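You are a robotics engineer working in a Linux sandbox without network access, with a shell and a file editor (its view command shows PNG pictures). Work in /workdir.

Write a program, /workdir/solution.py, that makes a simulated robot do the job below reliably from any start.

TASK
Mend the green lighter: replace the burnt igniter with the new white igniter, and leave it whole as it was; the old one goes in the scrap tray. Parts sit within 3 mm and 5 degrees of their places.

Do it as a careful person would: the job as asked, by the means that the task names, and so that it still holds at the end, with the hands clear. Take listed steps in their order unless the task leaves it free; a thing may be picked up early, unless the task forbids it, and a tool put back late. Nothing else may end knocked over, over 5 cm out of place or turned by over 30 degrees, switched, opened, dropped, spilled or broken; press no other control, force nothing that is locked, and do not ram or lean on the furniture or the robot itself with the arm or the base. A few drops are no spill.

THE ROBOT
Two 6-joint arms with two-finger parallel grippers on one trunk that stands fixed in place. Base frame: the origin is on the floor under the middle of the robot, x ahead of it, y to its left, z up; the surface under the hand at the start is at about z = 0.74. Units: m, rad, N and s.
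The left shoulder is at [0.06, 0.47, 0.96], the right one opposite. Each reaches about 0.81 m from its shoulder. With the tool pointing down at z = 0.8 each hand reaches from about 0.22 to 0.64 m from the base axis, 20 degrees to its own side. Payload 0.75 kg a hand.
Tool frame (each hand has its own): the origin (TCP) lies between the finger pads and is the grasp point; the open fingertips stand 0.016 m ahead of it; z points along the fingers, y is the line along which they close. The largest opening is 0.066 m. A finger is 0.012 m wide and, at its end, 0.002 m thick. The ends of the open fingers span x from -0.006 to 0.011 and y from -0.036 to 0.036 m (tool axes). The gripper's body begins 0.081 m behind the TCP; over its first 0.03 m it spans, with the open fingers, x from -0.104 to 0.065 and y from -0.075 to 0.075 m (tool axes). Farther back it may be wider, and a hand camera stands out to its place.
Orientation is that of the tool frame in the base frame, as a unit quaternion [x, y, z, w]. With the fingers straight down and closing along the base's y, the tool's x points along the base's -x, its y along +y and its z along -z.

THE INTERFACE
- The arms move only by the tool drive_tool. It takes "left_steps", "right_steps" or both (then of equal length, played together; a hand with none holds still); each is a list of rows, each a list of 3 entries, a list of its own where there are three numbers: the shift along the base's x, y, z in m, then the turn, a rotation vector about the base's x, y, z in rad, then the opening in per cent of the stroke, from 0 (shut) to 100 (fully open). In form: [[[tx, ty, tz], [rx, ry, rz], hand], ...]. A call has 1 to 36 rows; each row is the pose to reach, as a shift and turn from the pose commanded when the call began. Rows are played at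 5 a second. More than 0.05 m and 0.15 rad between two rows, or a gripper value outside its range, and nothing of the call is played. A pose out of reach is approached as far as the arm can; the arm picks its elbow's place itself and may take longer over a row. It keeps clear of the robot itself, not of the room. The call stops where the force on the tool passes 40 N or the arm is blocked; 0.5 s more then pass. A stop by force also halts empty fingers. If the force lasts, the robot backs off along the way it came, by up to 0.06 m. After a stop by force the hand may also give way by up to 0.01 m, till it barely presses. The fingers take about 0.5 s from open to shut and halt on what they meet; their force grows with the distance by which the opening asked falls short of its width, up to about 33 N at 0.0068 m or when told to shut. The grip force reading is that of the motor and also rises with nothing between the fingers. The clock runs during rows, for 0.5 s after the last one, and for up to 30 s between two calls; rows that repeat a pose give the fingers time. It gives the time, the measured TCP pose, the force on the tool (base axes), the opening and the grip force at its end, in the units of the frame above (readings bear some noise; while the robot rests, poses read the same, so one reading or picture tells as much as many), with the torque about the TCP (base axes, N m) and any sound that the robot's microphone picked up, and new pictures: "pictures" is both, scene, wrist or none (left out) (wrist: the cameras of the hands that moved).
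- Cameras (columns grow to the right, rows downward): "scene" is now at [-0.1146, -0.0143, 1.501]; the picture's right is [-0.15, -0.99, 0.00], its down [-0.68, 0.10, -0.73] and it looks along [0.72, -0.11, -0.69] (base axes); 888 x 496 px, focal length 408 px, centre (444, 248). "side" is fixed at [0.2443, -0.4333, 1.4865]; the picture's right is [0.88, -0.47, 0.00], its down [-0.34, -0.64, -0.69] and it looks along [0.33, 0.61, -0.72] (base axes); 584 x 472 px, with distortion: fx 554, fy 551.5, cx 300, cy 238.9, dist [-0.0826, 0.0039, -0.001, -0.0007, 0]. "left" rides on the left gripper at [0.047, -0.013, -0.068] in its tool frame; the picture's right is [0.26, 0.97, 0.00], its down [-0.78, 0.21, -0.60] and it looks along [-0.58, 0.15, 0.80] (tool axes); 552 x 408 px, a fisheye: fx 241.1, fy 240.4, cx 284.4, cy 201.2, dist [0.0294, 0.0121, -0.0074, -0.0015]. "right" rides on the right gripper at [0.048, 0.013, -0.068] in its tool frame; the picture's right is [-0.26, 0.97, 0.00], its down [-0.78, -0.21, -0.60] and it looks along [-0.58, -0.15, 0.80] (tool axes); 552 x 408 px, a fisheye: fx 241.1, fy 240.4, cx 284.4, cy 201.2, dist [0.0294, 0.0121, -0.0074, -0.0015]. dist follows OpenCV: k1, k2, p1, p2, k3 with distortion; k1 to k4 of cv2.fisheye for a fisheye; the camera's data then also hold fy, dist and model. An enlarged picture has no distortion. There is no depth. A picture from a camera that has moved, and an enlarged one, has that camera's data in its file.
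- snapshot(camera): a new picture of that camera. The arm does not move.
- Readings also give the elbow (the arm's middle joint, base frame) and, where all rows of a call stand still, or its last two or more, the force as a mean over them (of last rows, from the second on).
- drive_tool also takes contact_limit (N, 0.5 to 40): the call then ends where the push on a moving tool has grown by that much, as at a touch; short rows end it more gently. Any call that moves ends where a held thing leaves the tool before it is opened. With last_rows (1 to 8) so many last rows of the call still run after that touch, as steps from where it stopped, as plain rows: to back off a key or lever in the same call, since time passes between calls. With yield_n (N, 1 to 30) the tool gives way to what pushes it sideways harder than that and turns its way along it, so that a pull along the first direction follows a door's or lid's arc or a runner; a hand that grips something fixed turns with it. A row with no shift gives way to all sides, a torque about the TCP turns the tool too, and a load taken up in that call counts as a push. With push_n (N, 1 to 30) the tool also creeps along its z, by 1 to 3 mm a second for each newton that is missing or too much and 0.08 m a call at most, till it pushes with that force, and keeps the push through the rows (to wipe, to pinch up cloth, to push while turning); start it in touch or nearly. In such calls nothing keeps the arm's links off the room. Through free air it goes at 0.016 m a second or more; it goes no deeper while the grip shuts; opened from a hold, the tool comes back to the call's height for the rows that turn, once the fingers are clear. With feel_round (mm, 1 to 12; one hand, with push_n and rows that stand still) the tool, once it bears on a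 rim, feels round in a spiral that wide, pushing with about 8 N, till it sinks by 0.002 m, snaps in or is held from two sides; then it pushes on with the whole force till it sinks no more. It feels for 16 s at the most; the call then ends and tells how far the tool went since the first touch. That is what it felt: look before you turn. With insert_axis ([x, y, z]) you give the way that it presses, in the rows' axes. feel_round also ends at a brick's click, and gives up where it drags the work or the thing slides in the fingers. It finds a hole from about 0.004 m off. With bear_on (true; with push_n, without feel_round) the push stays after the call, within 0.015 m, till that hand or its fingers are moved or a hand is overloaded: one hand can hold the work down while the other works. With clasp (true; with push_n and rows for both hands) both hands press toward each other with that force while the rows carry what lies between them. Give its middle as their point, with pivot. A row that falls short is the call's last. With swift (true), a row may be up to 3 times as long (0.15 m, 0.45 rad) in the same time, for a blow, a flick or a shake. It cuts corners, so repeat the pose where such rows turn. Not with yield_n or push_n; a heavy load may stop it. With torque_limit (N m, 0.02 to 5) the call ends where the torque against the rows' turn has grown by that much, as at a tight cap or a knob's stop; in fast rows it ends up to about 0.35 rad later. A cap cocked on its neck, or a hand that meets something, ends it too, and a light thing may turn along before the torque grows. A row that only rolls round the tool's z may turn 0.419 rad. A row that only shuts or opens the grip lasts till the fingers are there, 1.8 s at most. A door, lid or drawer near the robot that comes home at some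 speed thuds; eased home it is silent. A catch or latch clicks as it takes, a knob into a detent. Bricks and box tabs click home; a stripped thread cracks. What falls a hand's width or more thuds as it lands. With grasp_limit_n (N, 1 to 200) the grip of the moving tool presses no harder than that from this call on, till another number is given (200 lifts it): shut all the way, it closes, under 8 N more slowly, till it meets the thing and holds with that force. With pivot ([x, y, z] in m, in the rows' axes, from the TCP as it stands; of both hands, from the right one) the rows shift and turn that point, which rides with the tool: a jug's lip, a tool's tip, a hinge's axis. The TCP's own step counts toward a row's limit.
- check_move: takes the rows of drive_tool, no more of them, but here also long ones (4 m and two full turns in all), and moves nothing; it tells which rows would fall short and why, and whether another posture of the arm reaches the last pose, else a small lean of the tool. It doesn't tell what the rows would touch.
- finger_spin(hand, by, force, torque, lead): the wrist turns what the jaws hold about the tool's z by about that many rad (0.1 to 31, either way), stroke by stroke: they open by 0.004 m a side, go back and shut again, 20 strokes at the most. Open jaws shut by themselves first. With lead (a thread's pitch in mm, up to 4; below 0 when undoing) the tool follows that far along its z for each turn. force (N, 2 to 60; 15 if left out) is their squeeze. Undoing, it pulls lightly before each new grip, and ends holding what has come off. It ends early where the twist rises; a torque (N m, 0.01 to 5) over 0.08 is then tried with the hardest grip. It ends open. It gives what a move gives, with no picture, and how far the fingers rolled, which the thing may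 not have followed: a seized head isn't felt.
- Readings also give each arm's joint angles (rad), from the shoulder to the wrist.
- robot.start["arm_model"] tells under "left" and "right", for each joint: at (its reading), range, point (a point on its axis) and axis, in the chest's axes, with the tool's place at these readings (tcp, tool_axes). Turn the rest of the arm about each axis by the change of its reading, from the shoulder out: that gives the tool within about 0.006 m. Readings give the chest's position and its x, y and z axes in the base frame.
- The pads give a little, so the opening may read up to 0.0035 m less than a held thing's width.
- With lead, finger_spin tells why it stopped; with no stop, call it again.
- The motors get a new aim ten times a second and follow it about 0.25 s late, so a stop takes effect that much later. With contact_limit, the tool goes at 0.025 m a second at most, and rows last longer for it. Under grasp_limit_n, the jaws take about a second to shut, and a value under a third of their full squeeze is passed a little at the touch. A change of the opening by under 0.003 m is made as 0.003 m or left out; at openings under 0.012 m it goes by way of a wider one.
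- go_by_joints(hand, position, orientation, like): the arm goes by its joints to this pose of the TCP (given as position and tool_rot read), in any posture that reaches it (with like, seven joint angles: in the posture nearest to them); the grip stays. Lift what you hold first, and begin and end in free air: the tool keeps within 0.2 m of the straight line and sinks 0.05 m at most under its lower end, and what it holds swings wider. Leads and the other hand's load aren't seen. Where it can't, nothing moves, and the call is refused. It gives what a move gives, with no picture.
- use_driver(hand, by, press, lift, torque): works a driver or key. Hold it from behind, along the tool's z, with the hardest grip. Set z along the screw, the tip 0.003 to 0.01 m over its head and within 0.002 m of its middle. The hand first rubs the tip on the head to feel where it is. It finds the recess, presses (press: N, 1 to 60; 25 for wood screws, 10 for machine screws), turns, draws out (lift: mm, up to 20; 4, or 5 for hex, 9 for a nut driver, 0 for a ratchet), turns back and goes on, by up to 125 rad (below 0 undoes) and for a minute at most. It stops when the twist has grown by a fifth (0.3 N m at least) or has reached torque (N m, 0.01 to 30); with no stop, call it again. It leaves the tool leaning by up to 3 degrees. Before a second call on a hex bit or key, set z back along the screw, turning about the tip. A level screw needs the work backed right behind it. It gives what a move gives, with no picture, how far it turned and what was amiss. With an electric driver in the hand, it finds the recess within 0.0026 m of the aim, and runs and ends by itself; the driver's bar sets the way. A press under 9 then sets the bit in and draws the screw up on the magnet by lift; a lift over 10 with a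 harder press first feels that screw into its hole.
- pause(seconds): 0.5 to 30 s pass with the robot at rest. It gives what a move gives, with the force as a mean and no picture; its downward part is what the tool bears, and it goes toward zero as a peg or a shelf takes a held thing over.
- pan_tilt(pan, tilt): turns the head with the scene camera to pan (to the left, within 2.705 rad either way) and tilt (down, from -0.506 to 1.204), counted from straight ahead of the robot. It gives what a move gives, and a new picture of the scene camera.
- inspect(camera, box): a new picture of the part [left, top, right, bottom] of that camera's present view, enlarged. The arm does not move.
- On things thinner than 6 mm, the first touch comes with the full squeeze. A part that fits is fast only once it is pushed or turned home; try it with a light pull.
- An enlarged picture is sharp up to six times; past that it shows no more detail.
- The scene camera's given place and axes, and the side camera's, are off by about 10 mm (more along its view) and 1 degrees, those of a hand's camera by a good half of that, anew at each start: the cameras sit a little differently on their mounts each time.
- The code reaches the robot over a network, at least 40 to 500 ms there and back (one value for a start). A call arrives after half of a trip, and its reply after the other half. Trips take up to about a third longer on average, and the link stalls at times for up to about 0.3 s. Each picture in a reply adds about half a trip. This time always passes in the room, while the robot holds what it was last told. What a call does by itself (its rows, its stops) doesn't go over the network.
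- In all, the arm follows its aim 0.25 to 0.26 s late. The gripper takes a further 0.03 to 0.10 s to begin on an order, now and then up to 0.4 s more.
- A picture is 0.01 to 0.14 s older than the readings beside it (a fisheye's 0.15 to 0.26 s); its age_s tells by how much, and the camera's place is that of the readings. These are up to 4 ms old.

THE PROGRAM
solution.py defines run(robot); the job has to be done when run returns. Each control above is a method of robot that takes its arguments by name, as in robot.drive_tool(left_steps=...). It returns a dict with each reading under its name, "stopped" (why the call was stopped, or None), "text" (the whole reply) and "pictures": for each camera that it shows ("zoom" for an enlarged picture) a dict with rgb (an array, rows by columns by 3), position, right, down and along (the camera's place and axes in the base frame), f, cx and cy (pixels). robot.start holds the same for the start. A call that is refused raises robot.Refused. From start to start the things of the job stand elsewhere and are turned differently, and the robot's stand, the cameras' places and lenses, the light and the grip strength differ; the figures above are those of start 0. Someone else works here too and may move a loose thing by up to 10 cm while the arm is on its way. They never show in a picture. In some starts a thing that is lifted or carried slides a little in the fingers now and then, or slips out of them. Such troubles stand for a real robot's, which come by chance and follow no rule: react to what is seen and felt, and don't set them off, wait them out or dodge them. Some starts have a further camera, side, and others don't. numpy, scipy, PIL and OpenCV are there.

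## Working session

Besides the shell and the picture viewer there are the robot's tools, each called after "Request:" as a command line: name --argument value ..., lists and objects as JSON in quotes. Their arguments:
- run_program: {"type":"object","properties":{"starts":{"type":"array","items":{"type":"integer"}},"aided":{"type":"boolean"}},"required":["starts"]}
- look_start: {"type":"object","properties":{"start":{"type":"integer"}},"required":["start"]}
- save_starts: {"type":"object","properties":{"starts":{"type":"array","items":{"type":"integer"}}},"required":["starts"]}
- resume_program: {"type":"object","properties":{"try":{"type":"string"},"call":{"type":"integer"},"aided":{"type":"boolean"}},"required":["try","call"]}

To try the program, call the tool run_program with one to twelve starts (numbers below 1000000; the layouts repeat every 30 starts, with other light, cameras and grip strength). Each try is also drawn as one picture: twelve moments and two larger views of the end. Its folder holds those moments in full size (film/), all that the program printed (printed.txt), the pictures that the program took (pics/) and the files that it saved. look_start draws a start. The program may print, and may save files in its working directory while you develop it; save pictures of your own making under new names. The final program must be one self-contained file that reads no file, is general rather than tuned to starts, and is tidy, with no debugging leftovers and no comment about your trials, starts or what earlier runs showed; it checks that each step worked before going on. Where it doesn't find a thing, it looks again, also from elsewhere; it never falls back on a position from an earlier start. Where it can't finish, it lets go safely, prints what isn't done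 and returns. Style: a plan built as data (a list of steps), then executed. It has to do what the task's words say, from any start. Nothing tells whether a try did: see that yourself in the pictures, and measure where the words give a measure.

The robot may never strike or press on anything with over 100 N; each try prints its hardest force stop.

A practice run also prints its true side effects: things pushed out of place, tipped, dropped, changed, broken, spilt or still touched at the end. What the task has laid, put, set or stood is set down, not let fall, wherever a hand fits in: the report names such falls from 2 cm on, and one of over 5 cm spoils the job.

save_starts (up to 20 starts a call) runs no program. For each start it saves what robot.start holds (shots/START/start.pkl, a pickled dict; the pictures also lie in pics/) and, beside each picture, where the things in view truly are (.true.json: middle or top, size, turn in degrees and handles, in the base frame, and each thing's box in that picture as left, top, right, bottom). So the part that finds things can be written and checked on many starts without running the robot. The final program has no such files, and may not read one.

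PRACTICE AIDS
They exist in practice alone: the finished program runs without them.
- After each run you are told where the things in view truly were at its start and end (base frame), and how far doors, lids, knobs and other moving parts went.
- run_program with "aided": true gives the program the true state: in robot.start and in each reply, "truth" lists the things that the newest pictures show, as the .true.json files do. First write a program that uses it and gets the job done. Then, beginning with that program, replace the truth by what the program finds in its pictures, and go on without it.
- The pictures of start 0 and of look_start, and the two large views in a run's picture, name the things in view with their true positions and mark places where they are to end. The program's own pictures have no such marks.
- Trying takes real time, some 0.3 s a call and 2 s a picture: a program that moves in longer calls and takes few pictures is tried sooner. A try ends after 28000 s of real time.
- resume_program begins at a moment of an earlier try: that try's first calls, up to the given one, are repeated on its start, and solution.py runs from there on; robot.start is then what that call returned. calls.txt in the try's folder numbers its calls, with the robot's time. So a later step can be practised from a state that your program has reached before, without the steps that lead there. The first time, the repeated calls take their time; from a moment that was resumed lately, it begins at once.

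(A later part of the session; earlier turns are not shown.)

```bash
cd /workdir; cat src/d_arm.py; cat dev/h.py; cat dev/mk.sh
```

```text
# ---------------------------------------------------------------- the arms

class Arm:
    """One arm, steered joint by joint.

    Each joint comes to rest off its command by a part due to its load and a part due to friction
    against its last motion. Both are learnt from where the moves end, and added to the next commands.
    """
    COMPLIANCE = np.array([1 / 150, 1 / 200, 1 / 400, 0, 0, 0])
    LEAST_STEP = np.array([0.6, 0.5, 1.5, 1, 1, 1]) / 1000
    SCATTER = np.array([0.9, 1.6, 3, 4, 3.5, 4]) / 1000
    FRICTION = np.array([2.2, 22, 5, 0.5, 0.5, 0.5]) / 1000
    FRICTION_DOUBT = np.array([0.7, 5, 2, 1, 1, 1]) / 1000
    LOAD_DOUBT = np.array([10, 15, 10, 40, 20, 40]) / 1000
    LOAD_DRIFT = np.array([8, 20, 20, 80, 30, 80]) / 1000

    def __init__(self, link, hand):
        self.link, self.hand = link, hand
        self.chain = Chain(link.reply["arm_model"][hand], np.array(link.reply["chest position"]))
        self.error, self.mount = np.zeros(9), MOUNT[hand]
        self.read()
        self.opening = min(self.width, STROKE)
        self.lag = np.c_[np.zeros(6), self.FRICTION]
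        self.restart()

    def read(self):
        reply, hand = self.link.reply, self.hand
        tcp = Pose(reply[hand + "_position"], Rotation.from_quat(reply[hand + "_tool_rot"]).as_matrix())
        q = np.array(reply[hand + "_joint angles"])[Chain.JOINTS]
        here, J = self.chain.forward(q)
        weight = np.array([80, 80, 80, 0.3, 0.3, 0.3])
        self.q = q + np.linalg.solve(J.T * weight @ J + np.eye(6), J.T * weight @ here.twist_to(tcp))
        self.width = reply[hand + "_grip_width"]

    def restart(self):
        """At the start and after a stop, the robot's command is the pose that it reads."""
        self.command, self.anchor = self.q.copy(), None
        self.doubt = np.c_[self.LOAD_DOUBT, self.FRICTION_DOUBT][..., None] ** 2 * np.eye(2)

    @property
    def pose(self):
        """The best estimate of where the fingertips truly are."""
        return (self.chain.forward(self.q + self.error[:6])[0] @ TIP).shifted(self.error[6:])

    @property
    def fingers(self):
        """The fingers, cut into convex pieces."""
        pose, heights, pieces = self.pose, np.arange(0, 0.085, 0.012), []
        for side in (-1, 1):
            cuts = [finger_section(self.width, side, up, 0.6 * max(0, up - 0.035)) for up in heights]
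            pieces += [pose(np.vstack(pair)) for pair in zip(cuts, cuts[1:])]
        return pieces

    def joints_for(self, pose, near):
        """The readings at which the fingertips have this pose; None if it is out of reach."""
        tcp = pose.shifted(-self.error[6:]) @ TIP.inv()
        q = self.chain.inverse(tcp, near + self.error[:6])
        solved = np.abs(self.chain.forward(q)[0].twist_to(tcp)).max() < 1e-4
        q = q - self.error[:6]
        return q if solved and np.all((self.chain.range[:, 0] + 0.05 < q) & (q < self.chain.range[:, 1] - 0.05)) else None

    def play(self, commands, opening=None, rest=1):
        """Runs through joint commands, and then stands still for `rest` rows."""
        self.opening = self.opening if opening is None else opening
        path = [self.command]
        for q in commands:
            gap = self.chain.forward(path[-1])[0].twist_to(self.chain.forward(q)[0])
            n = int(max(np.linalg.norm(gap[:3]) / 0.04, np.linalg.norm(gap[3:]) / 0.125)) + 1
            path += list(np.linspace(path[-1], q, n + 1)[1:])
        path = path[1:] + path[-1:] * rest
        for first in range(0, len(path), 36):
            origin, part = self.chain.forward(self.command)[0], path[first:first + 36]
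            twists = [origin.twist_to(self.chain.forward(q)[0]).round(4) for q in part]
            rows = [[twist[:3].tolist(), twist[3:].tolist(), 100 * self.opening / STROKE] for twist in twists]
            self.link.call("drive_tool", **{self.hand + "_steps": rows})
            self.command = self.chain.inverse(origin.nudged(twists[-1]), part[-1])

    def move(self, goal, opening=None, free=True):
        """Takes the fingertips to a pose in a straight line; `free` says that nothing is touched on the way."""
        start, q0 = self.pose, self.q
        twist = start.twist_to(goal)
        n = int(max(np.linalg.norm(twist[:3]) / 0.025, np.linalg.norm(twist[3:]) / 0.11)) + 1
        q, lead, heading, commands = q0, self.command - q0, np.zeros(6), []
        for i in range(1, n + 1):
            target = self.joints_for(start.nudged(twist * i / n), q)
            if target is None:
                raise Trouble(f"the {self.hand} hand can't reach there")
            turns = np.abs(target - q) > self.LEAST_STEP
            heading = np.where(turns, np.sign(target - q), heading)
            lead = np.where(turns, self.lag[:, 0] + self.lag[:, 1] * heading, lead)
            q = np.where(turns, target, q)
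            commands.append(q + lead)
        self.anchor = None
        self.play(commands, opening)
        self.doubt[:, 0, 0] += (self.LOAD_DRIFT * np.abs(self.q - q0).max()) ** 2 + (0.2 * self.SCATTER) ** 2
        if free:
            self._learn(heading)

    def _learn(self, heading):
        """One Kalman step for each joint that was moved."""
        terms = np.c_[heading != 0, heading]
        surprise = (self.command - self.q - (self.lag * terms).sum(1)) * terms[:, 0]
        self.doubt[:, 0, 0] += np.maximum(np.abs(surprise) - 4 * self.SCATTER, 0) ** 2
        spread = np.einsum("jab,jb->ja", self.doubt, terms)
        gain = spread / ((spread * terms).sum(1) + self.SCATTER ** 2)[:, None]
        self.lag += gain * surprise[:, None]
        self.doubt -= gain[:, :, None] * spread[:, None]

    def push(self, force):
        """The three big joints push this force, from the place where the pushing began."""
        self.anchor = self.q if self.anchor is None else self.anchor
        torque = self.chain.forward(self.anchor)[1][:3].T @ force
        lead = self.lag[:, 0] + self.lag[:, 1] * np.clip(torque, -1, 1) + torque * self.COMPLIANCE
        self.play([np.where(self.COMPLIANCE > 0, self.anchor + lead, self.command)])

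    def relax(self):
        if self.anchor is not None:
            self.anchor = None
            self.push(np.zeros(3))
            self.anchor = None

    def jaws(self, opening):
        self.relax()
        self.play([self.command], opening, rest=4)


class Link:
    """The robot, with its last readings and the sounds heard."""

    def __init__(self, robot):
        self.robot, self.reply, self.sounds = robot, robot.start, []
        self.arms = [Arm(self, hand) for hand in HANDS]

    def call(self, control, **arguments):
        try:
            reply = getattr(self.robot, control)(**arguments)
        except self.robot.Refused as refusal:
            raise Trouble(f"{control} was refused: {refusal}") from None
        self.sounds += [line for line in reply["text"].splitlines() if line.startswith("heard")]
        if "left_position" in reply:
            self.reply = reply
            for arm in self.arms:
                arm.read()
        if reply["stopped"]:
            for arm in self.arms:
                arm.restart()
            raise Trouble(f"a move was stopped: {reply['stopped']}")
        return reply

    def heard(self, sound):
        return any(sound in line for line in self.sounds)


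# ------------- dev harness
import pickle, os, time, io
np.set_printoptions(linewidth=200,formatter=dict(float=lambda x:'%.1f'%x,int=lambda x:'%d'%x))
def fmt(p): return '%s%s'%(np.round(p.p*1e3,1),np.round(np.degrees(rotvec(p.R)),1))
LOG=open('log.txt','w'); LOOKS=[]; NC=[0]; TRUTH={}; RAW=[]
def log(*a): print('',file=LOG); print(*a,file=LOG,flush=True,end='')
_call=Link.call
def call(s,c,**k):
    NC[0]+=1
    class Spy:
        Refused=s.robot.Refused
        def __getattr__(_,n):
            def f(**kk):
                r=getattr(robot,n)(**kk); s.last=r; return r
            return f
    robot=s.robot; s.robot=Spy(); s.last=None
    try: return _call(s,c,**k)
    finally:
        s.robot=robot; r=s.last
        if r:
            for t in r.get('truth',[]):
                if 'centre' in t: TRUTH[t['name']]=t
            extra=[l[:150] for l in r['text'].splitlines() if not l.startswith(('left','right','chest','head','time','truth','pict'))]
            if c=='drive_tool':
                a=s.arms['right_steps' in k]; h=a.hand
                print('\n  #%d t%.0f %s n%d tip%s F%s w%.1f %s'%(NC[0],r['time_s'],h[0].upper(),len(k[h+'_steps']),np.round(a.pose.p*1e3,1),np.round(r[h+'_contact_force']).astype(int),a.width*1e3,' '.join(extra)),end='',file=LOG)
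            elif c=='snapshot': s.pos=list(r['pictures'][k['camera']]['position']); s.n=NC[0]
Link.call=call
_play=Arm.play
def play(s,*a,**k):
    _play(s,*a,**k); print(' e%s'%np.round((s.command-s.q)*1e3).astype(int),file=LOG,end='')
Arm.play=play
_move=Arm.move
def move(s,goal,opening=None,free=True):
    _move(s,goal,opening,free); print(' miss',np.round(goal.twist_to(s.pose)*[1e3,1e3,1e3,57.3,57.3,57.3],1),'' if free else 'touch',file=LOG,end='')
Arm.move=move
_fit=Tracker.fit
def fit(s,a,pic,part,reach,least):
    rel=a.pose.inv()@part.pose; t0=a.pose; ok=_fit(s,a,pic,part,reach,least); d=(a.pose@rel).twist_to(part.pose)*[1e3,1e3,1e3,57.3,57.3,57.3]
    log('    fit[%d] #%d %s %s%s r%d %s %.2f n%d chi%.0f d%s tipd%s'%(len(LOOKS),a.link.n,a.hand[0].upper(),part.name,'(held)'*part.held,reach,'ok' if ok else 'NO',*s.quality,np.round(d,1),np.round((a.pose.p-t0.p)*1e3,1)),fmt(part.pose) if ok and part.name!='board' else '')
    c=a.pose@a.mount
    LOOKS.append(dict(hand=a.hand,position=a.link.pos,n=a.link.n,cam=(c.p,c.R),clear=np.packbits(pic.clear),part=part.name,pose=(part.pose.p,part.pose.R),shape=[(e.channel,e.rings,e.along,e.faint) for e in part.shape],truth=dict(TRUTH)))
    return ok
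Tracker.fit=fit
_seek=Job.seek
def seek(s,pic,part,c,r):
    p=_seek(s,pic,part,c,r); log('    seek %s %.2f'%(part.name,s.score),fmt(p) if p else None); return p
Job.seek=seek
_mount=find_mount
def find_mount(p,h,w):
    m=_mount(p,h,w); log('    mount',h,m and fmt(MOUNT[h].inv()@m)); return m
_lift=Job.lift; _let=Job.let_go
def note(s):
    if hasattr(s,'miss'): log('   SEAT',s.miss[0]*1e3,fmt(s.miss[1])); del s.miss; truth()
def lift(s,a): note(s); _lift(s,a)
def let_go(s,a,o): note(s); _let(s,a,o)
Job.lift=lift; Job.let_go=let_go
def truth():
    log('   TRUTH',*['%s %s y%.0f t%.0f |'%(n[:9],np.round(np.array(t['centre'])*1e3).astype(int),t['yaw'],t['tilt']) for n,t in TRUTH.items() if 'gas l' not in n])
class Pk(pickle.Pickler):
    def persistent_id(s,o):
        for n in ('Pose','Part','Arm','Link','Job','Tracker','Chain','Edges','Grip'):
            if o is globals()[n]: return n
class Up(pickle.Unpickler):
    def persistent_load(s,n): return globals()[n]
def save(job,name):
    l=job.link; keep=l.robot,l.reply,l.last; l.robot=l.reply=l.last=None
    Pk(open(name,'wb')).dump((job,NC[0])); l.robot,l.reply,l.last=keep
def load(robot,name):
    job,NC[0]=Up(open('/workdir/runs/'+name,'rb')).load(); job.link.robot=robot; job.link.reply=robot.start; return job
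RESUME=None; LAST=99; PATCH=lambda job:None
def run(robot):
    job,first=(load(robot,'%s/state%d.pkl'%RESUME),RESUME[1]) if RESUME else (Job(robot),0)
    PATCH(job); job.link.last=None; t0=time.process_time(); marks=[]
    try:
        for number,(title,skill,*arguments) in enumerate(PLAN):
            if number<first: continue
            save(job,'state%d.pkl'%number); marks.append('%d@%d'%(number,NC[0]))
            if number>LAST: break
            for _ in range(ATTEMPTS):
                log('=== %d %s (call %d)'%(number,title,NC[0]))
                trouble=attempt(skill,job,*arguments); truth()
                if hasattr(job,'off'): log('   off',fmt(job.off)); del job.off
                if hasattr(job,'force'): log('   force',job.force); marks.append('f%d'%job.force); del job.force
                if not trouble: break
                print('TROUBLE',number,'call',NC[0],trouble[:160]); log('!!! TROUBLE',trouble)
                for _ in range(3):
                    t=attempt(job.regroup)
                    if not t: break
                    print('  regroup:',t[:100]); log('!!! regroup',t)
            else:
                attempt(job.withdraw); print('NOT DONE',number); break
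        else: print('MENDED')
    finally:
        pickle.dump(LOOKS,open('looks.pkl','wb')); print(*marks,'cpu %.0f'%(time.process_time()-t0))
#!/bin/bash
# usage: mk.sh ['python lines']
cd /workdir; cat src/[a-f]_*.py dev/h.py > solution.py; for f in "$@"; do echo "$f" >> solution.py; done; python3 -m py_compile solution.py
```

Request:
resume_program --try "054_start7" --call 78 --aided true

```text
start 7: the program ran to its end; ended at 222 s after 59 calls; force stops 0; side effects: gl shell was pushed out of place; gl cover is still touched; picture: runs/056_start7/film.png
truly, at the start (base frame, m): white igniter middle [0.485, 0.284, 0.757], turned -90.0 degrees; red trigger middle [0.575, 0.171, 0.764], turned -90.0 degrees; green case cover middle [0.572, 0.202, 0.771], turned -90.0 degrees; nose collar middle [0.565, 0.116, 0.764], turned 88.0 degrees; scrap tray top [0.485, -0.135, 0.755], turned -90.0 degrees; scrap tray middle [0.485, -0.135, 0.762], turned -90.0 degrees; gas lighter board middle [0.555, 0.12, 0.745], turned -90.0 degrees; green lighter middle [0.572, 0.146, 0.76], turned -90.0 degrees
truly, at the end (base frame, m): gas tank middle [0.364, 0.052, 0.752], turned -95.0 degrees; white igniter middle [0.485, 0.284, 0.757], turned -90.0 degrees; red trigger middle [0.366, -0.031, 0.753], turned -94.0 degrees; green case cover middle [0.365, 0.002, 0.795], turned -92.0 degrees; nose collar middle [0.348, -0.17, 0.752], turned -4.0 degrees; burnt igniter middle [0.373, 0.007, 0.755], turned -93.0 degrees; scrap tray top [0.485, -0.135, 0.755], turned -90.0 degrees; green lighter middle [0.361, -0.057, 0.749], turned -95.0 degrees; scrap tray middle [0.485, -0.135, 0.762], turned -90.0 degrees; gas lighter board middle [0.555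, 0.12, 0.745], turned -90.0 degrees; gas lighter leaflet middle [0.805, 0.102, 0.873], turned -89.0 degrees
3@78 f14 4@137 cpu 1
```

```bash
cd /workdir; cat src/a_geo.py src/b_pic.py src/c_shapes.py src/e_est.py
```

```text
"""Mends the green lighter: collar, cover and trigger off, igniter changed, all put back.

The joints are soft and their readings are off by degrees, so every move is aimed by the hand
cameras: outlines of the parts are fitted to the pictures, and one filter keeps track of the
parts and of the arms' errors. The job itself is the list PLAN at the end.
"""
import copy
from collections import namedtuple

import cv2
import numpy as np
from scipy.interpolate import CubicSpline
from scipy.linalg import block_diag
from scipy.ndimage import map_coordinates
from scipy.spatial import cKDTree
from scipy.spatial.transform import Rotation

MM = 0.001
UP = np.array([0.0, 0.0, 1.0])
HANDS = ("left", "right")


class Trouble(Exception):
    """Something didn't go as it should."""


# ---------------------------------------------------------------- geometry

def rot(vector):
    return Rotation.from_rotvec(vector).as_matrix()


def rotvec(matrix):
    return Rotation.from_matrix(matrix).as_rotvec()


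def unit(v):
    return v / (np.linalg.norm(v, axis=-1, keepdims=True) + 1e-12)


class Pose:
    """A rigid frame: origin p and axes R."""

    def __init__(self, p=(0, 0, 0), R=None):
        self.p = np.array(p, float)
        self.R = np.eye(3) if R is None else np.array(R, float)

    @staticmethod
    def flat(x, y, z, yaw):
        return Pose((x, y, z), rot(UP * yaw))

    def __matmul__(self, other):
        return Pose(self.p + self.R @ other.p, self.R @ other.R)

    def __call__(self, points):
        return np.asarray(points, float) @ self.R.T + self.p

    def inv(self):
        return Pose(-self.R.T @ self.p, self.R.T)

    def shifted(self, shift):
        return Pose(self.p + shift, self.R)

    def nudged(self, twist):
        return Pose(self.p + twist[:3], rot(twist[3:]) @ self.R)

    def twist_to(self, other):
        return np.r_[other.p - self.p, rotvec(other.R @ self.R.T)]

    def raised(self, height):
        return self.shifted(UP * height)

    @property
    def yaw(self):
        return np.arctan2(-self.R[0, 1], self.R[1, 1])

    @property
    def angle(self):
        return np.linalg.norm(rotvec(self.R))


def at(x, y, z, R=None):
    """A pose given in mm."""
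    return Pose(np.array([x, y, z]) * MM, R)


def pointing(heading, lean):
    """Tool axes: fingers down, camera on the side of `heading`, fingertips leaning that way; in degrees."""
    return Rotation.from_euler("ZYX", [heading, -lean, 180], degrees=True).as_matrix()


class Chain:
    """Kinematics of one arm, from the robot's own arm model."""
    JOINTS = [0, 1, 3, 4, 5, 6]

    def __init__(self, model, chest):
        self.rest = np.array(model["at"])[self.JOINTS]
        self.range = np.array(model["range"])[self.JOINTS]
        self.points = np.array(model["point"])[self.JOINTS] + chest
        self.axes = unit(np.array(model["axis"])[self.JOINTS])
        axes = Rotation.from_matrix(np.array(model["tool_axes"]).T).as_matrix()
        self.tool = Pose(np.array(model["tcp"]) + chest, axes)

    def forward(self, q):
        """The TCP's pose and its Jacobian."""
        link, axes, points = Pose(), [], []
        for point, axis, R in zip(self.points, self.axes, rot(self.axes * (q - self.rest)[:, None])):
            axes.append(link.R @ axis)
            points.append(link(point))
            link = link @ Pose(point - R @ point, R)
        tcp = link @ self.tool
        return tcp, np.vstack([np.cross(axes, tcp.p - points).T, np.transpose(axes)])

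    def inverse(self, tcp, q):
        for _ in range(50):
            here, J = self.forward(q)
            miss = here.twist_to(tcp)
            if np.abs(miss).max() < 1e-6:
                break
            step = np.linalg.solve(J.T @ J + 1e-6 * np.eye(6), J.T @ miss)
            q = q + step / max(1.0, np.abs(step).max() / 0.3)
        return q


# ---------------------------------------------------------------- pictures

def sample(image, uv):
    return map_coordinates(image, [uv[..., 1], uv[..., 0]], order=1, mode="nearest")


class Edges:
    """Edge points of a thing, in its own frame.

    Each point is a ring of candidates, of which the outermost one makes the outline from a given
    view. Seen from the camera, the picture's `channel` is higher to the left of the direction `along`.
    Faint edges are used where they show, but aren't missed where they don't.
    """

    def __init__(self, channel, rings, along, faint=False):
        self.channel, self.rings, self.along, self.faint = channel, rings, along, faint

    def fainter(self):
        return Edges(self.channel, self.rings, self.along, True)

    @staticmethod
    def of_wall(channel, line, along, profile):
        """A wall over a line in the plane, with a profile of (inset, height); in mm."""
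        inward = along[:, ::-1] * [-1, 1]
        inset, height = np.transpose(profile)
        xy = line[:, None] + inward[:, None] * inset[:, None]
        rings = np.concatenate([xy, np.broadcast_to(height[:, None], xy[..., :1].shape)], -1)
        return Edges(channel, rings * MM, np.c_[along, np.zeros(len(along))])

    @staticmethod
    def curved(channel, knots, profile, step):
        knots = np.array(knots, float)
        length = np.r_[0, np.cumsum(np.linalg.norm(np.diff(knots, axis=0), axis=1))]
        curve, places = CubicSpline(length, knots, bc_type="natural"), np.arange(step / 2, length[-1], step)
        return Edges.of_wall(channel, curve(places), unit(curve(places, 1)), profile)

    @staticmethod
    def straight(channel, corners, profile, step):
        line, along = [], []
        for a, b in zip(np.array(corners[:-1], float), np.array(corners[1:], float)):
            n = max(2, int(np.linalg.norm(b - a) / step))
            line += [a + (b - a) * (i + 1) / (n + 1) for i in range(n)]
            along += [unit(b - a)] * n
        return Edges.of_wall(channel, np.array(line), np.array(along), profile)

    def outline(self, pose, eye):
        """The outline's points and directions, for a thing at `pose` seen from `eye`."""
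        rings, along = pose(self.rings), self.along @ pose.R.T
        sight = unit(rings - eye)
        outward = np.cross(sight.mean(1), along)
        return rings[np.arange(len(rings)), np.einsum("nkc,nc->nk", sight, outward).argmax(1)], along


def points_of(shape):
    return np.vstack([edges.rings.reshape(-1, 3) for edges in shape])


class Picture:
    """One picture with its camera; `pose` may be replaced by a better one."""

    def __init__(self, data):
        axes = np.stack([data["right"], data["down"], data["along"]], 1)
        self.pose = Pose(data["position"], Rotation.from_matrix(axes).as_matrix())
        self.focal = np.array([data["f"], data.get("fy", data["f"])])
        self.centre = np.array([data["cx"], data["cy"]]) - 0.5
        self.fisheye = data["dist"] if data.get("model") == "fisheye" else None
        self.rgb = cv2.GaussianBlur(np.asarray(data["rgb"], np.float32), (0, 0), 0.7)
        self.clear = np.zeros(self.rgb.shape[:2], np.uint8)
        self.clear[3:-3, 3:-3] = 1
        if self.fisheye is not None:
            v, u = np.indices(self.clear.shape)
            self.clear[np.hypot(u - self.centre[0], v - self.centre[1]) > 1.09 * self.focal[0]] = 0
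        r, g, b = self.rgb.transpose(2, 0, 1)
        light, green = r + g + b, (g - 0.6 * r - 0.4 * b) / 6
        self.channels = {
            "green": green,
            "red": -green,
            "brass": (r - b) / 12,
            "cool": (b - r) / (light + 30) / 0.02,
            "light": light / 25,
            "dark": -light / 25,
        }

    def _stretch(self, angle):
        return 1 + sum(k * angle ** (2 * i + 2) for i, k in enumerate(self.fisheye))

    def project(self, points):
        X = (np.asarray(points) - self.pose.p) @ self.pose.R
        if self.fisheye is None:
            return X[..., :2] / np.maximum(X[..., 2:], 1e-3) * self.focal + self.centre
        radius = np.hypot(X[..., 0], X[..., 1]) + 1e-12
        angle = np.minimum(np.arctan2(radius, X[..., 2]), 1.5)
        return X[..., :2] * (angle * self._stretch(angle) / radius)[..., None] * self.focal + self.centre

    def without(self, *bodies):
        """The same picture, with what lies behind these bodies (sets of points) marked as hidden."""
        view = copy.copy(self)
        view.clear = self.clear.copy()
        for points in bodies:
            hull = cv2.convexHull(np.round(self.project(points)).astype(np.int32))
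            cv2.fillConvexPoly(view.clear, hull, 0)
            cv2.polylines(view.clear, [hull], True, 0, 4)
        return view

    def measure(self, edges, pose, reach):
        """Seeks the edges of a thing at `pose` within `reach` pixels.

        Gives, for each edge point in view: its place, the pixels per metre by which it would move
        across the edge, the pixels by which the picture's edge is off, and whether there is one.
        """
        points, along = edges.outline(pose, self.pose.p)
        uv = self.project(points)
        seen = sample(self.clear, uv) > 0
        points, along, uv = points[seen], along[seen], uv[seen]
        tangent = unit(self.project(points + 1e-4 * along) - uv)
        normal = tangent[:, ::-1] * [-1, 1]
        slope = np.stack([((self.project(points + 1e-5 * e) - uv) * normal).sum(1) / 1e-5 for e in np.eye(3)], 1)
        steps = np.arange(-reach - 1.5, reach + 1.51, 0.5)
        line = uv[:, None] + steps[:, None] * normal[:, None]
        profile = sum(sample(self.channels[edges.channel], line + k * tangent[:, None]) for k in (-1, 0, 1)) / 3
        fall = (profile[:, :-4] - profile[:, 4:]) * sample(self.clear, line[:, 2:-2])
        n, best = np.arange(len(uv)), fall[:, 1:-1].argmax(1) + 1
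        before, peak, after = fall[n, best - 1], fall[n, best], fall[n, best + 1]
        fine = np.clip(0.5 * (before - after) / np.minimum(before - 2 * peak + after, -1e-9), -1, 1)
        return points, slope, steps[best + 2] + 0.5 * fine, (peak > 1) & (peak >= np.maximum(before, after))

    def seek(self, shape, centre, radius):
        """Where a thing lies flat within `radius` of `centre`, turned any way: (score up to 1, pose).

        The picture is redrawn as seen from above, and the outline is slid and turned over it.
        """
        shape = [edges for edges in shape if not edges.faint]
        own = points_of(shape)
        middle = (own.min(0) + own.max(0)) / 2
        size = np.linalg.norm((own - middle)[:, :2], axis=1).max()
        centre = centre + UP * middle[2]
        cell = max(size / 45, 0.5 * np.linalg.norm(centre - self.pose.p) / self.focal[0], 0.8 * MM)
        half, span = int(1.3 * size / cell) + 2, int(radius / cell)
        steps = np.arange(-half - span, half + span + 1) * cell
        grid = centre + np.stack(np.meshgrid(steps, steps, [0.0], indexing="ij"), -1)[:, :, 0]
        uv = self.project(grid)
        clear = np.float32(cv2.erode(sample(self.clear, uv), np.ones((3, 3))))
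        slopes = {}
        for name in {edges.channel for edges in shape}:
            slope = np.stack(np.gradient(cv2.GaussianBlur(sample(self.channels[name], uv), (0, 0), 1.1)), -1)
            slopes[name] = np.float32(slope * clear[..., None] / np.sqrt((slope ** 2).sum(-1, keepdims=True) + 0.36))
        count, best = sum(len(edges.rings) for edges in shape), (-1.0, None)
        for yaw in np.linspace(-np.pi, np.pi, int(3 * size / cell) + 8, endpoint=False):
            pose = Pose.flat(*centre, yaw) @ Pose(-middle)
            needed = np.zeros((2 * half + 1, 2 * half + 1), np.float32)
            stencils = {name: np.zeros((*needed.shape, 2), np.float32) for name in slopes}
            for edges in shape:
                points, along = edges.outline(pose, self.pose.p)
                sight = points - self.pose.p
                points = self.pose.p + sight * (centre[2] - self.pose.p[2]) / sight[:, 2:]
                i, j = np.clip(np.round((points - centre)[:, :2] / cell).astype(int) + half, 0, 2 * half).T
                np.add.at(stencils[edges.channel], (i, j), along[:, 1::-1] * [-1, 1] / count)
                np.add.at(needed, (i, j), 1 / count)
            score = sum(cv2.matchTemplate(slopes[name], stencils[name], cv2.TM_CCORR) for name in slopes)
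            score /= np.maximum(cv2.matchTemplate(clear, needed, cv2.TM_CCORR), 0.7)
            i, j = np.unravel_index(score.argmax(), score.shape)
            if score[i, j] > best[0]:
                best = (score[i, j], pose.shifted([(i - span) * cell, (j - span) * cell, 0]))
        return best


# ---------------------------------------------------------------- the things' shapes
# In mm. The lighter's y points to its tail, its x to the trigger's side, and z is counted from the
# surface that it lies on; the cover and the trigger share its frame when they are in place.

def box(x, y):
    return [(-x, -y), (x, -y), (x, y), (-x, y), (-x, -y)]


TABLE_Z, BOARD_Z, TRAY_FLOOR = 0.740, 0.751, 4 * MM
SEAM, HEIGHT, BARREL_X = 13.0, 26.0, -6.8
COLLAR_ON, COLLAR_OFF = -30.0, -122.0
OUTLINE = [(2.8, -17.3), (6.1, -14.3), (11.3, -11.4), (16.5, -8.3), (21.5, -3.1), (25.1, 4.2), (26.8, 14.0),
           (27.0, 24.0), (26.3, 34.0), (25.2, 44.0), (22.3, 64.0), (19.4, 84.0), (17.0, 104.0),
           (14.8, 124.0), (12.9, 133.8), (10.3, 140.6), (5.6, 144.7), (-2.0, 146.5), (-8.0, 146.8),
           (-15.0, 146.0), (-21.4, 143.5), (-25.0, 137.2), (-26.5, 128.0), (-26.9, 104.0), (-26.5, 84.0),
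           (-25.8, 64.0), (-24.8, 44.0), (-23.5, 24.0), (-21.6, 4.1), (-20.0, -5.8), (-17.5, -18.3)]
RIM = [(0.08, 20.0), (0.14, 22.0), (0.42, 23.5), (0.95, 24.7), (1.85, 25.5), (3.0, 26.0)]
OCTAGON = [(7, 1), (0, 8), (0, 18), (7, 25)]
ROD = [(5 - 5 * np.cos(a), SEAM + 5 * np.sin(a)) for a in np.linspace(-1.5, 1.5, 21)]

BOARD = [Edges.straight("cool", box(128, 318), [(0, 0)], 5.0)]
TRAY = [Edges.straight("light", box(36, 41), [(0, 5)], 2.0), Edges.straight("dark", box(43, 48), [(0, 21)], 2.0)]
COVER = [Edges.curved("green", OUTLINE, RIM, 2.0)]
SHELL = [Edges.curved("green", OUTLINE, [(0, SEAM - 1), (0, SEAM)], 2.0)]
BARREL = [Edges.straight("cool", [(BARREL_X + 5 * s, y) for y in (-104, -48)[::s]], ROD, 2.0).fainter()
          for s in (1, -1)]
COLLAR = [Edges.straight("dark", [(12 * s, y) for y in (-8, 12)[::s]], OCTAGON, 1.0) for s in (1, -1)] + [
    Edges.straight("dark", [(x * s, 13 * s) for x in xs], [(0, 7), (0, top)], 0.4)
    for s, wide, top in ((1, 11, 21), (-1, 9.5, 19)) for xs in ((wide, 5.5), (-5.5, -wide))]
TRIGGER = [Edges.straight("red", [(1.4, 41.6), (-12.9, 41.6), (-12.9, 2.1), (-6.85, 2.1), (-6.85, 19.2), (-1.2, 23.0),
                                  (4.9, 24.2), (12.55, 22.9), (17.9, 19.85), (17.9, 41.6), (10.5, 41.6), (10.5, 48.6),
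                                  (1.4, 48.6), (1.4, 41.6)], [(0, 21)], 1.0)]
NEW = [Edges.straight("brass", [(-5.55, 20.4), (-5.55, 9), (5.55, 9), (5.55, 20.4)], [(0, 11.7)], 0.8),
       Edges.straight("brass", [(5.55, 20.4), (-5.55, 20.4)], [(0, 3), (0, 11.7)], 0.8),
       Edges.straight("light", [(-5.9, 5), (-5.9, -11), (5.9, -11), (5.9, 5)], [(0, 11.7)], 1.0)]
PLUNGER = Edges.straight("dark", [(-3.6, -12), (-3.6, -20.4), (3.6, -20.4), (3.6, -12)], [(0, 2.6), (0, 9.4)], 0.8)
BURNT = [Edges.straight("dark", [(5.9, -11), (5.9, 20.5), (-5.9, 20.5), (-5.9, -11)], [(0, 0.5), (0, 11.5)], 1.0),
         Edges.straight("dark", [(-5.7, 8.8), (5.7, 8.8)], [(0, 11.7)], 0.8), PLUNGER.fainter()]

# The fingers, in the frame of their tips, and the hand cameras' usual poses in that frame; in m.
TIP, STROKE = at(2.5, 0, 16), 0.066
MOUNT = {"left": Pose((0.0450, -0.0126, -0.0836), rot([-0.5434, -0.4182, 1.2640])),
         "right": Pose((0.0451, 0.0126, -0.0835), rot([-0.4478, -0.5826, 1.7592]))}


def finger_section(width, side, up, bulge=0.0):
    """The four corners of one finger's cross-section, `up` metres from its tip."""
    inner, outer = width / 2 + 0.09 * up, width / 2 + 0.00156 + 0.451 * up + bulge
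    front, back = 0.005 + 0.2 * up, -0.005 - 0.328 * up
    return np.array([[front, side * outer, -up], [front, side * inner, -up],
                     [back, side * inner, -up], [back, side * outer, -up]])


def finger_edges(width):
    points, along = [], []
    for side in (-1, 1):
        end, root = finger_section(width, side, 0.0), finger_section(width, side, 0.03)
        for a, b in ((root[0], end[0]), (end[1], end[2]), (end[2], root[2])):
            n = int(np.linalg.norm(b - a) / 0.0012)
            points += [a + (b - a) * (i + 0.5) / n for i in range(1, n - 1)]
            along += [side * unit(b - a)] * (n - 2)
    return Edges("dark", np.array(points)[:, None], np.array(along))

# ---------------------------------------------------------------- where things are

def robust_fit(A, y, weight, information, pull, scale):
    """Least squares with a prior, giving little weight to residuals beyond `scale`."""
    x = np.zeros(A.shape[1])
    for s in (scale, scale / 2, scale / 4, scale / 8):
        w = weight / (1 + ((A @ x - y) / max(s, 0.5)) ** 2) ** 2
        total = A.T @ (A * w[:, None]) + information
        x = np.linalg.solve(total, A.T @ (w * y) + pull)
    return x, total


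def find_mount(picture, hand, width):
    """The hand camera's pose in the fingertips' frame, from the fingers' outline; None if they aren't found."""
    edges, nominal = finger_edges(width), MOUNT[hand]
    points, picture.pose = edges.rings[::3, 0], nominal
    normal = unit(picture.project(points + 1e-4 * edges.along[::3]) - picture.project(points))[:, ::-1] * [-1, 1]
    light = np.log(cv2.GaussianBlur(picture.rgb.sum(2), (0, 0), 1.2) + 60)
    span = np.arange(-14, 15) * MM
    shifts = np.stack(np.meshgrid(span, span, span[::2]), -1).reshape(-1, 3) @ nominal.R.T
    uv = picture.project(points - shifts[:, None])
    score = np.clip(sample(light, uv + 2 * normal) - sample(light, uv - 2 * normal), -0.4, 0.4).mean(1)
    picture.pose = nominal.shifted(shifts[score.argmax()])
    information = np.diag(1 / np.array([0.02] * 3 + [0.05] * 3) ** 2)
    for reach in (4, 3, 2, 2):
        X, slope, off, found = picture.measure(edges, Pose(), reach)
        A = -np.c_[slope, np.cross(X - picture.pose.p, slope)]
        x, _ = robust_fit(A, off, found, information, information @ picture.pose.twist_to(nominal), reach)
        picture.pose = picture.pose.nudged(x)
    return picture.pose if np.mean(found & (np.abs(off) < 0.6)) > 0.6 else None


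class Part:
    """A thing whose pose is tracked: in the room, or relative to the hand or the part that bears it.

    `foot` is the height of its underside in its own frame, and `seat` its place in the lighter.
    """

    def __init__(self, name, shape, grip=None, foot=0.0, seat=None):
        self.name, self.shape, self.grip, self.foot, self.seat = name, shape, grip, foot * MM, seat
        self.frame, self.bearer = None, None

    @property
    def pose(self):
        return self.bearer.pose @ self.frame if self.bearer else self.frame

    @property
    def held(self):
        return isinstance(self.bearer, Arm)

    @property
    def body(self):
        return self.pose(points_of(self.shape))

    @property
    def middle(self):
        """The middle of its plain outline, in its own frame."""
        points = points_of([edges for edges in self.shape if not edges.faint])
        return (points.min(0) + points.max(0)) / 2

    def attach(self, bearer, pose):
        self.frame, self.bearer = bearer.pose.inv() @ pose, bearer


class Tracker:
    """One Kalman filter over the errors of the arms' readings and the parts' poses."""
    ARM_ERROR = np.array([0.012, 0.012, 0.015, 0.04, 0.04, 0.04, 0.002, 0.002, 0.002])
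    ARM_DRIFT = np.array([0.001, 0.002, 0.002, 0.004, 0.004, 0.004, 0.001, 0.001, 0.001])

    def __init__(self, arms, parts):
        self.arms, self.parts = arms, parts
        self.slots = {arm: slice(9 * i, 9 * i + 9) for i, arm in enumerate(arms)}
        self.slots.update({part: slice(18 + 6 * i, 24 + 6 * i) for i, part in enumerate(parts)})
        self.cov = np.diag(np.r_[self.ARM_ERROR, self.ARM_ERROR, np.full(6 * len(parts), 0.01)] ** 2)
        self.seen_from = {arm: arm.q.copy() for arm in arms}

    def _reset(self, part, spread):
        slot = self.slots[part]
        self.cov[slot], self.cov[:, slot] = 0, 0
        self.cov[slot, slot] = np.diag(np.square(spread))

    def lay(self, part, pose, floor, shift=0.003, turn=0.03):
        """The part lies flat on a floor at this height, within about `shift` and `turn` of the pose."""
        part.frame, part.bearer = Pose.flat(*pose.p[:2], floor - part.foot, pose.yaw), None
        self._reset(part, [shift, shift, 2e-4, 1e-3, 2e-3, turn])

    def hold(self, part, arm):
        """The part moves with the hand from now on."""
        part.attach(arm, part.pose)
        self._reset(part, [0.001] * 3 + [0.02] * 3)

    def loosen(self, part, shift):
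        """The part may have moved by about this much: on its floor, or mostly along the pads that hold it."""
        normal, play, twist = (part.bearer.pose.R[:, 1], 0.3, 0.5) if part.held else (UP, 0.0, 2.0)
        across = np.outer(normal, normal)
        along = np.eye(3) - across
        turn = twist * shift / np.ptp(points_of(part.shape), axis=0).max()
        slot = self.slots[part]
        self.cov[slot, slot] += block_diag((along + play ** 2 * across) * shift ** 2,
                                           (across + play ** 2 * along) * turn ** 2)

    def _rows(self, points, slope, camera, part):
        """How each measured edge offset depends on the filter's state."""
        A = np.zeros((len(points), len(self.cov)))
        A[:, self.slots[part]] = np.c_[slope, np.cross(points - part.pose.p, slope)]
        for arm, sign in [(camera, -1)] + [(part.bearer, 1)] * part.held:
            tcp, J = arm.chain.forward(arm.q + arm.error[:6])
            A[:, self.slots[arm]] += sign * np.c_[np.c_[slope, np.cross(points - tcp.p, slope)] @ J, slope]
        return A

    def _apply(self, x):
        for part in self.parts:
            twist = x[self.slots[part]].reshape(2, 3)
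            if part.held:
                part.frame = part.frame.nudged((twist @ part.bearer.pose.R).ravel())
            elif part.frame and not part.bearer:
                part.frame = part.frame.nudged(twist.ravel())
        for arm in self.arms:
            arm.error = arm.error + x[self.slots[arm]]

    def fit(self, camera, picture, part, reach, least):
        """Fits the part to a picture of this arm's camera, seeking its edges within `reach` pixels.

        Says whether at least the share `least` of the edges in view was found; if not, nothing is changed.
        """
        for arm in self.arms:
            moved = min(np.abs(arm.q - self.seen_from[arm]).max(), 1.0)
            self.cov[self.slots[arm], self.slots[arm]] += np.diag(self.ARM_DRIFT ** 2) * (0.01 + moved)
            self.seen_from[arm] = arm.q.copy()
        errors, frames = [arm.error for arm in self.arms], [other.frame for other in self.parts]
        information, change = np.linalg.inv(self.cov), np.zeros(len(self.cov))
        for r in [r for r in (48, 34, 24, 16, 11, 8, 6, 4, 3) if r <= reach] + [2, 2]:
            picture.pose = camera.pose @ camera.mount
            measured = [picture.measure(edges, part.pose, r) for edges in part.shape]
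            points, slope, off, found = map(np.concatenate, zip(*measured))
            A = self._rows(points, slope, camera, part)
            x, total = robust_fit(A, off, found * 1.0, information, -information @ change, r)
            self._apply(x)
            change += x
        plain = np.repeat([not edges.faint for edges in part.shape], [len(m[0]) for m in measured])
        good = np.sum(plain & found & (np.abs(A @ x - off) < 1.0))
        self.quality = good / max(1, plain.sum()), good, change @ information @ change
        if good >= max(12, least * plain.sum()):
            self.cov = np.linalg.inv(total)
            return True
        for arm, error in zip(self.arms, errors):
            arm.error = error
        for other, frame in zip(self.parts, frames):
            other.frame = frame
        return False
```

```bash
cd /workdir; cat runs/056_start7/log.txt | cut -c1-220
```

```text
=== 3 pry the cover off (call 78)
  #79 t141 R n8 tip[334.0 -295.0 912.7] F[10 4 -2] w40.7  e[-15 17 15 36 -17 -59] miss [4.0 5.0 12.7 2.0 -1.0 0.3] 
  #80 t143 L n5 tip[365.7 51.4 857.8] F[7 -9 -3] w66.1  e[-8 -35 17 38 -13 -42] miss [1.6 -3.4 4.8 -0.8 -0.4 0.0] 
    fit[0] #81 L board r11 ok 0.84 n105 chi11 d[0.1 -4.5 -1.3 -0.4 0.0 0.0] tipd[-0.1 2.7 0.7] 
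    seek lighter 0.98 [364.5 -40.9 740.0][0.0 0.0 -1.3]
    fit[1] #81 L lighter r4 ok 0.99 n183 chi0 d[-0.6 -0.4 0.4 -0.0 0.0 -0.4] tipd[0.1 0.2 -0.3] [364.2 -41.0 740.0][0.0 -0.0 -1.7]
  #82 t147 L n5 tip[364.8 -17.1 805.1] F[-8 11 1] w66.1  e[-2 4 3 40 -24 -43] miss [-1.8 2.0 -3.4 0.6 0.6 0.0] 
    fit[2] #83 L lighter r4 ok 0.99 n183 chi1 d[0.4 -0.4 0.8 0.0 -0.1 0.0] tipd[-0.2 0.2 -0.8] [364.4 -41.2 740.0][0.0 -0.0 -1.6]
    fit[3] #83 L board r6 ok 0.98 n58 chi0 d[0.4 -0.1 0.2 0.0 -0.0 -0.0] tipd[-0.3 -0.0 -0.0] 
  #84 t149 L n2 tip[365.4 -19.4 783.7] F[3 -3 3] w66.1  e[-3 3 14 41 -26 -39] miss [-1.0 -0.1 -0.8 0.0 0.0 -0.3] 
    fit[4] #85 L lighter r4 ok 0.99 n183 chi0 d[-0.0 -0.5 0.2 0.0 -0.0 -0.0] tipd[-0.0 0.1 -0.2] [364.1 -41.7 740.0][0.0 -0.0 -1.6]
    fit[5] #85 L board r6 ok 1.00 n48 chi0 d[0.1 -0.0 0.0 0.0 -0.0 -0.0] tipd[-0.0 -0.0 -0.0] 
  #86 t151 L n2 tip[365.7 -19.2 769.8] F[1 -2 3] w66.1  e[-3 3 9 40 -19 -39] miss [-0.8 0.6 -1.8 0.0 -0.0 0.0] 
  #87 t153 L n2 tip[366.1 -18.2 760.6] F[-5 6 3] w66.1  e[-8 2 0 45 -25 -49] miss [-0.4 1.6 -1.9 0.4 0.3 0.3] 
  #88 t154 L n2 tip[366.2 -17.8 756.7] F[-7 8 3] w66.1  e[-8 1 0 51 -28 -51] miss [-0.2 2.0 -1.8 0.5 0.1 0.0] 
    fit[6] #89 L lighter r4 ok 0.99 n183 chi1 d[-0.8 -0.2 -0.3 0.1 0.0 -0.1] tipd[0.0 -0.1 0.2] [363.3 -42.0 740.0][0.0 -0.0 -1.7]
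    fit[7] #89 L board r6 ok 0.94 n33 chi2 d[-0.5 -0.1 0.0 0.0 -0.0 -0.0] tipd[0.6 -0.1 0.1] 
  #90 t156 L n2 tip[366.7 -21.0 774.4] F[-1 1 -5] w66.1  e[-3 -39 6 46 -27 -47] miss [0.4 -0.8 2.9 -0.0 -0.1 -0.0] 
  #91 t158 L n3 tip[364.0 -20.3 761.9] F[3 -2 2] w66.1  e[-5 6 5 43 -18 -43] miss [-2.2 -0.1 -0.7 -0.1 -0.1 -0.2] 
  #92 t159 L n2 tip[364.8 -18.9 757.0] F[-8 9 2] w66.1  e[-10 5 -5 47 -20 -49] miss [-1.5 1.2 -1.5 0.3 0.1 0.1] 
    fit[8] #93 L lighter r4 ok 0.99 n183 chi1 d[0.1 0.2 0.1 0.0 0.0 0.0] tipd[0.0 -0.0 -0.1] [363.9 -42.0 740.1][0.0 -0.0 -1.7]
    fit[9] #93 L board r6 ok 0.94 n32 chi0 d[-0.0 0.0 -0.0 0.0 0.0 -0.0] tipd[0.0 -0.0 0.0] 
  #94 t162 L n2 tip[367.3 -22.1 770.7] F[-2 1 -5] w66.1  e[-10 -47 9 42 -22 -46] miss [0.9 -2.0 -0.9 -0.1 0.0 0.1] 
  #95 t163 L n2 tip[365.9 -19.2 763.3] F[1 -3 3] w66.1  e[-9 9 0 42 -13 -46] miss [-0.4 0.9 0.8 -0.2 -0.2 0.2] 
  #96 t164 L n2 tip[365.7 -18.2 756.8] F[-8 10 3] w66.1  e[-9 6 -9 42 -14 -49] miss [-0.7 1.8 -1.8 0.2 0.1 0.2] 
    fit[10] #97 L lighter r4 ok 0.99 n183 chi0 d[0.1 -0.2 0.1 0.0 0.0 -0.0] tipd[-0.0 -0.0 -0.1] [364.0 -42.2 740.1][0.0 -0.0 -1.7]
    fit[11] #97 L board r6 ok 0.94 n32 chi0 d[0.2 -0.1 0.1 0.0 -0.0 -0.0] tipd[-0.1 -0.0 -0.0] 
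  #98 t167 L n3 tip[368.4 -20.3 773.6] F[0 1 -6] w66.1  e[-8 -35 -8 43 -8 -46] miss [2.0 0.0 2.0 -0.3 -0.5 0.3] 
  #99 t168 L n2 tip[364.6 -20.1 763.2] F[-3 3 3] w66.1  e[-5 9 -6 44 -23 -47] miss [-1.8 0.2 0.6 0.1 0.2 -0.3] 
  #100 t170 L n2 tip[366.8 -21.3 759.2] F[-2 1 3] w66.1  e[-11 9 -5 45 -13 -46] miss [0.3 -1.1 0.7 -0.2 -0.3 -0.1] 
    fit[12] #101 L lighter r4 ok 0.99 n183 chi0 d[0.2 -0.2 -0.1 0.0 0.0 0.0] tipd[-0.0 -0.0 0.1] [364.2 -42.5 740.1][0.0 -0.0 -1.7]
    fit[13] #101 L board r6 ok 0.94 n34 chi1 d[0.2 -0.0 0.1 -0.0 -0.0 0.0] tipd[-0.2 0.0 -0.1] 
  #102 t172 L n5 tip[366.9 -21.1 758.9] F[-7 10 4] w49.8  e[-11 8 -5 47 -13 -47]
  #103 t176 R n11 tip[351.0 -92.9 799.3] F[-6 -7 2] w5.3  e[-15 28 -8 70 -14 -83] miss [-5.0 -6.6 -14.7 -2.2 0.6 0.1] 
    fit[14] #104 R lighter r4 ok 1.00 n48 chi1 d[1.1 -1.9 1.4 0.1 -0.2 -0.1] tipd[-0.6 1.1 -1.3] [364.3 -43.3 740.1][0.0 -0.0 -1.7]
    fit[15] #104 R board r6 ok 1.00 n25 chi0 d[0.4 0.1 0.5 0.0 -0.1 0.0] tipd[-0.4 -0.0 -0.1] 
  #105 t178 R n2 tip[357.6 -88.1 789.8] F[2 2 4] w5.3  e[-17 26 7 77 -15 -89] miss [1.9 -1.0 -0.2 -0.1 -0.1 -0.1] 
    fit[16] #106 R lighter r4 ok 1.00 n57 chi1 d[-0.8 -0.3 -0.5 -0.1 -0.1 0.4] tipd[0.0 0.1 0.5] [363.1 -43.5 740.1][0.0 -0.0 -1.4]
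    fit[17] #106 R board r6 ok 1.00 n24 chi2 d[-0.9 -0.1 -0.5 -0.1 0.0 0.0] tipd[0.7 0.1 0.1] 
  #107 t180 R n2 tip[355.5 -87.8 776.0] F[1 0 3] w5.3  e[-13 26 4 77 -12 -89] miss [-0.4 -0.6 -1.0 -0.1 -0.0 -0.0] 
  #108 t182 R n2 tip[355.3 -87.4 767.6] F[-6 -6 3] w5.3  e[-15 27 -9 81 -12 -91] miss [-0.6 -0.2 -0.4 -0.1 -0.1 0.1] 
  #109 t183 R n2 tip[357.8 -86.6 766.4] F[-3 -3 4] w5.3  e[-18 31 -8 80 -7 -92] miss [1.9 0.6 2.3 0.2 -0.5 -0.2] 
    fit[18] #110 R lighter r4 ok 1.00 n44 chi0 d[0.3 -0.9 -0.1 -0.0 -0.1 -0.2] tipd[-0.0 0.1 0.1] [364.0 -44.1 740.1][0.0 -0.0 -1.5]
    fit[19] #110 R board r6 ok 1.00 n20 chi0 d[-0.1 -0.0 -0.0 -0.0 -0.0 0.0] tipd[0.1 0.0 0.0] 
  #111 t185 R n2 tip[357.3 -88.3 775.2] F[6 6 -6] w5.3  e[-17 -9 8 83 -6 -97] miss [1.2 -0.4 -1.9 -0.2 -0.0 -0.3] 
  #112 t186 R n2 tip[357.2 -88.5 769.7] F[2 2 4] w5.3  e[-16 32 4 87 -9 -98] miss [1.1 -0.6 1.6 0.0 -0.3 -0.1] 
  #113 t188 R n2 tip[355.5 -90.5 762.8] F[0 -1 4] w5.3  e[-11 29 3 95 -15 -105] miss [-0.6 -2.5 -1.2 -0.4 0.3 -0.1] 
    fit[20] #114 R lighter r4 ok 1.00 n39 chi0 d[0.0 -0.3 0.1 -0.0 -0.0 -0.1] tipd[0.0 0.0 -0.1] [364.2 -44.4 740.1][0.0 -0.0 -1.6]
    fit[21] #114 R board r6 ok 1.00 n20 chi0 d[-0.0 -0.0 -0.0 0.0 0.0 -0.0] tipd[0.0 0.0 0.0] 
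  #115 t190 R n2 tip[357.3 -88.1 776.2] F[-2 -2 -6] w5.3  e[-10 -10 -8 80 -3 -85] miss [1.2 0.1 -0.8 0.2 -0.3 0.1] 
  #116 t192 R n2 tip[357.8 -87.2 768.4] F[-2 -4 4] w5.3  e[-10 28 -7 77 -6 -88] miss [1.7 1.0 0.4 0.3 -0.2 -0.2] 
  #117 t193 R n2 tip[355.7 -88.9 764.0] F[2 2 4] w5.3  e[-10 30 2 80 -8 -92] miss [-0.5 -0.8 -0.0 -0.0 0.1 -0.1] 
    fit[22] #118 R lighter r4 ok 1.00 n40 chi0 d[0.0 0.2 0.1 -0.0 -0.0 -0.1] tipd[0.0 0.0 -0.1] [364.2 -44.1 740.1][0.0 -0.0 -1.7]
    fit[23] #118 R board r6 ok 1.00 n20 chi0 d[-0.0 -0.0 -0.1 -0.0 0.0 -0.0] tipd[0.0 0.0 0.0] 
  #119 t195 R n2 tip[355.7 -89.3 758.8] F[2 2 4] w5.3  e[-10 32 -1 82 -8 -93] miss [-0.1 -0.4 0.8 0.0 -0.1 -0.1] touch
  #120 t197 R n2 tip[355.1 -89.3 758.3] F[5 5 13] w5.3  e[-13 52 8 73 -6 -86]
  #121 t198 R n2 tip[355.2 -89.6 757.7] F[7 6 15] w5.3  e[-14 57 6 71 1 -88]
  #122 t199 L n2 tip[367.4 -23.3 760.8] F[2 -5 -14] w49.4  e[-8 -47 -6 50 -19 -56]
  #123 t201 R n2 tip[354.8 -90.1 757.1] F[1 2 18] w5.3  e[-14 65 5 68 3 -95]
  #124 t202 L n2 tip[367.5 -23.3 761.2] F[-2 0 -14] w49.4  e[-8 -52 -7 50 -20 -56]
  #125 t204 R n2 tip[354.9 -90.1 757.2] F[1 1 22] w5.3  e[-14 72 7 67 3 -97]
  #126 t205 L n2 tip[367.6 -23.4 762.0] F[-4 3 -17] w49.4  e[-9 -57 -6 56 -24 -60]
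  #127 t206 R n2 tip[354.9 -90.0 757.5] F[7 5 28] w5.3  e[-14 81 7 60 7 -88]
  #128 t208 L n2 tip[367.9 -23.4 762.4] F[1 -4 -18] w49.4  e[-8 -63 -5 56 -26 -60]
  #129 t209 R n2 tip[355.1 -90.1 757.7] F[2 0 28] w5.3  e[-13 89 8 57 6 -81]
  #130 t211 L n2 tip[368.2 -23.3 763.1] F[0 -1 -20] w49.4  e[-8 -67 -8 57 -27 -57]
  #131 t212 R n2 tip[355.4 -90.2 757.9] F[3 1 31] w5.3  e[-12 93 9 54 7 -87]
  #132 t214 L n2 tip[374.9 -32.8 787.2] F[0 0 -5] w49.4 heard: pop e[-7 -42 9 51 -29 -54]
  #133 t215 L n2 tip[369.9 -24.2 791.9] F[9 -10 -6] w49.4  e[-7 -42 18 47 -16 -46] miss [2.6 -2.0 1.1 -0.2 -0.4 -0.0] 
  #134 t217 R n3 tip[354.1 -93.0 757.3] F[3 2 0] w5.3  e[-15 15 -3 90 0 -107]
  #135 t219 R n5 tip[353.9 -93.1 757.4] F[2 2 -1] w5.3  e[-15 15 -3 93 -1 -109]
  #136 t220 R n2 tip[355.3 -92.0 773.1] F[4 6 -5] w5.3  e[-15 -1 -3 77 -4 -89] miss [1.4 1.0 3.7 0.4 -0.3 -0.1] touch
  #137 t221 R n2 tip[355.0 -92.6 795.9] F[0 -1 -5] w5.3  e[-14 -4 -5 83 -10 -92] miss [1.0 0.5 2.9 0.1 -0.1 0.0] 
   TRUTH white ign [485 284 757] y-90 t0 | red trigg [366 -31 753] y-94 t0 | green cas [365 2 795] y-92 t3 | nose coll [348 -170 752] y-4 t90 | green lig [361 -57 749] y-95 t0 | scrap tra [485 -135 762] y-90 t0 |
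   force 14
```

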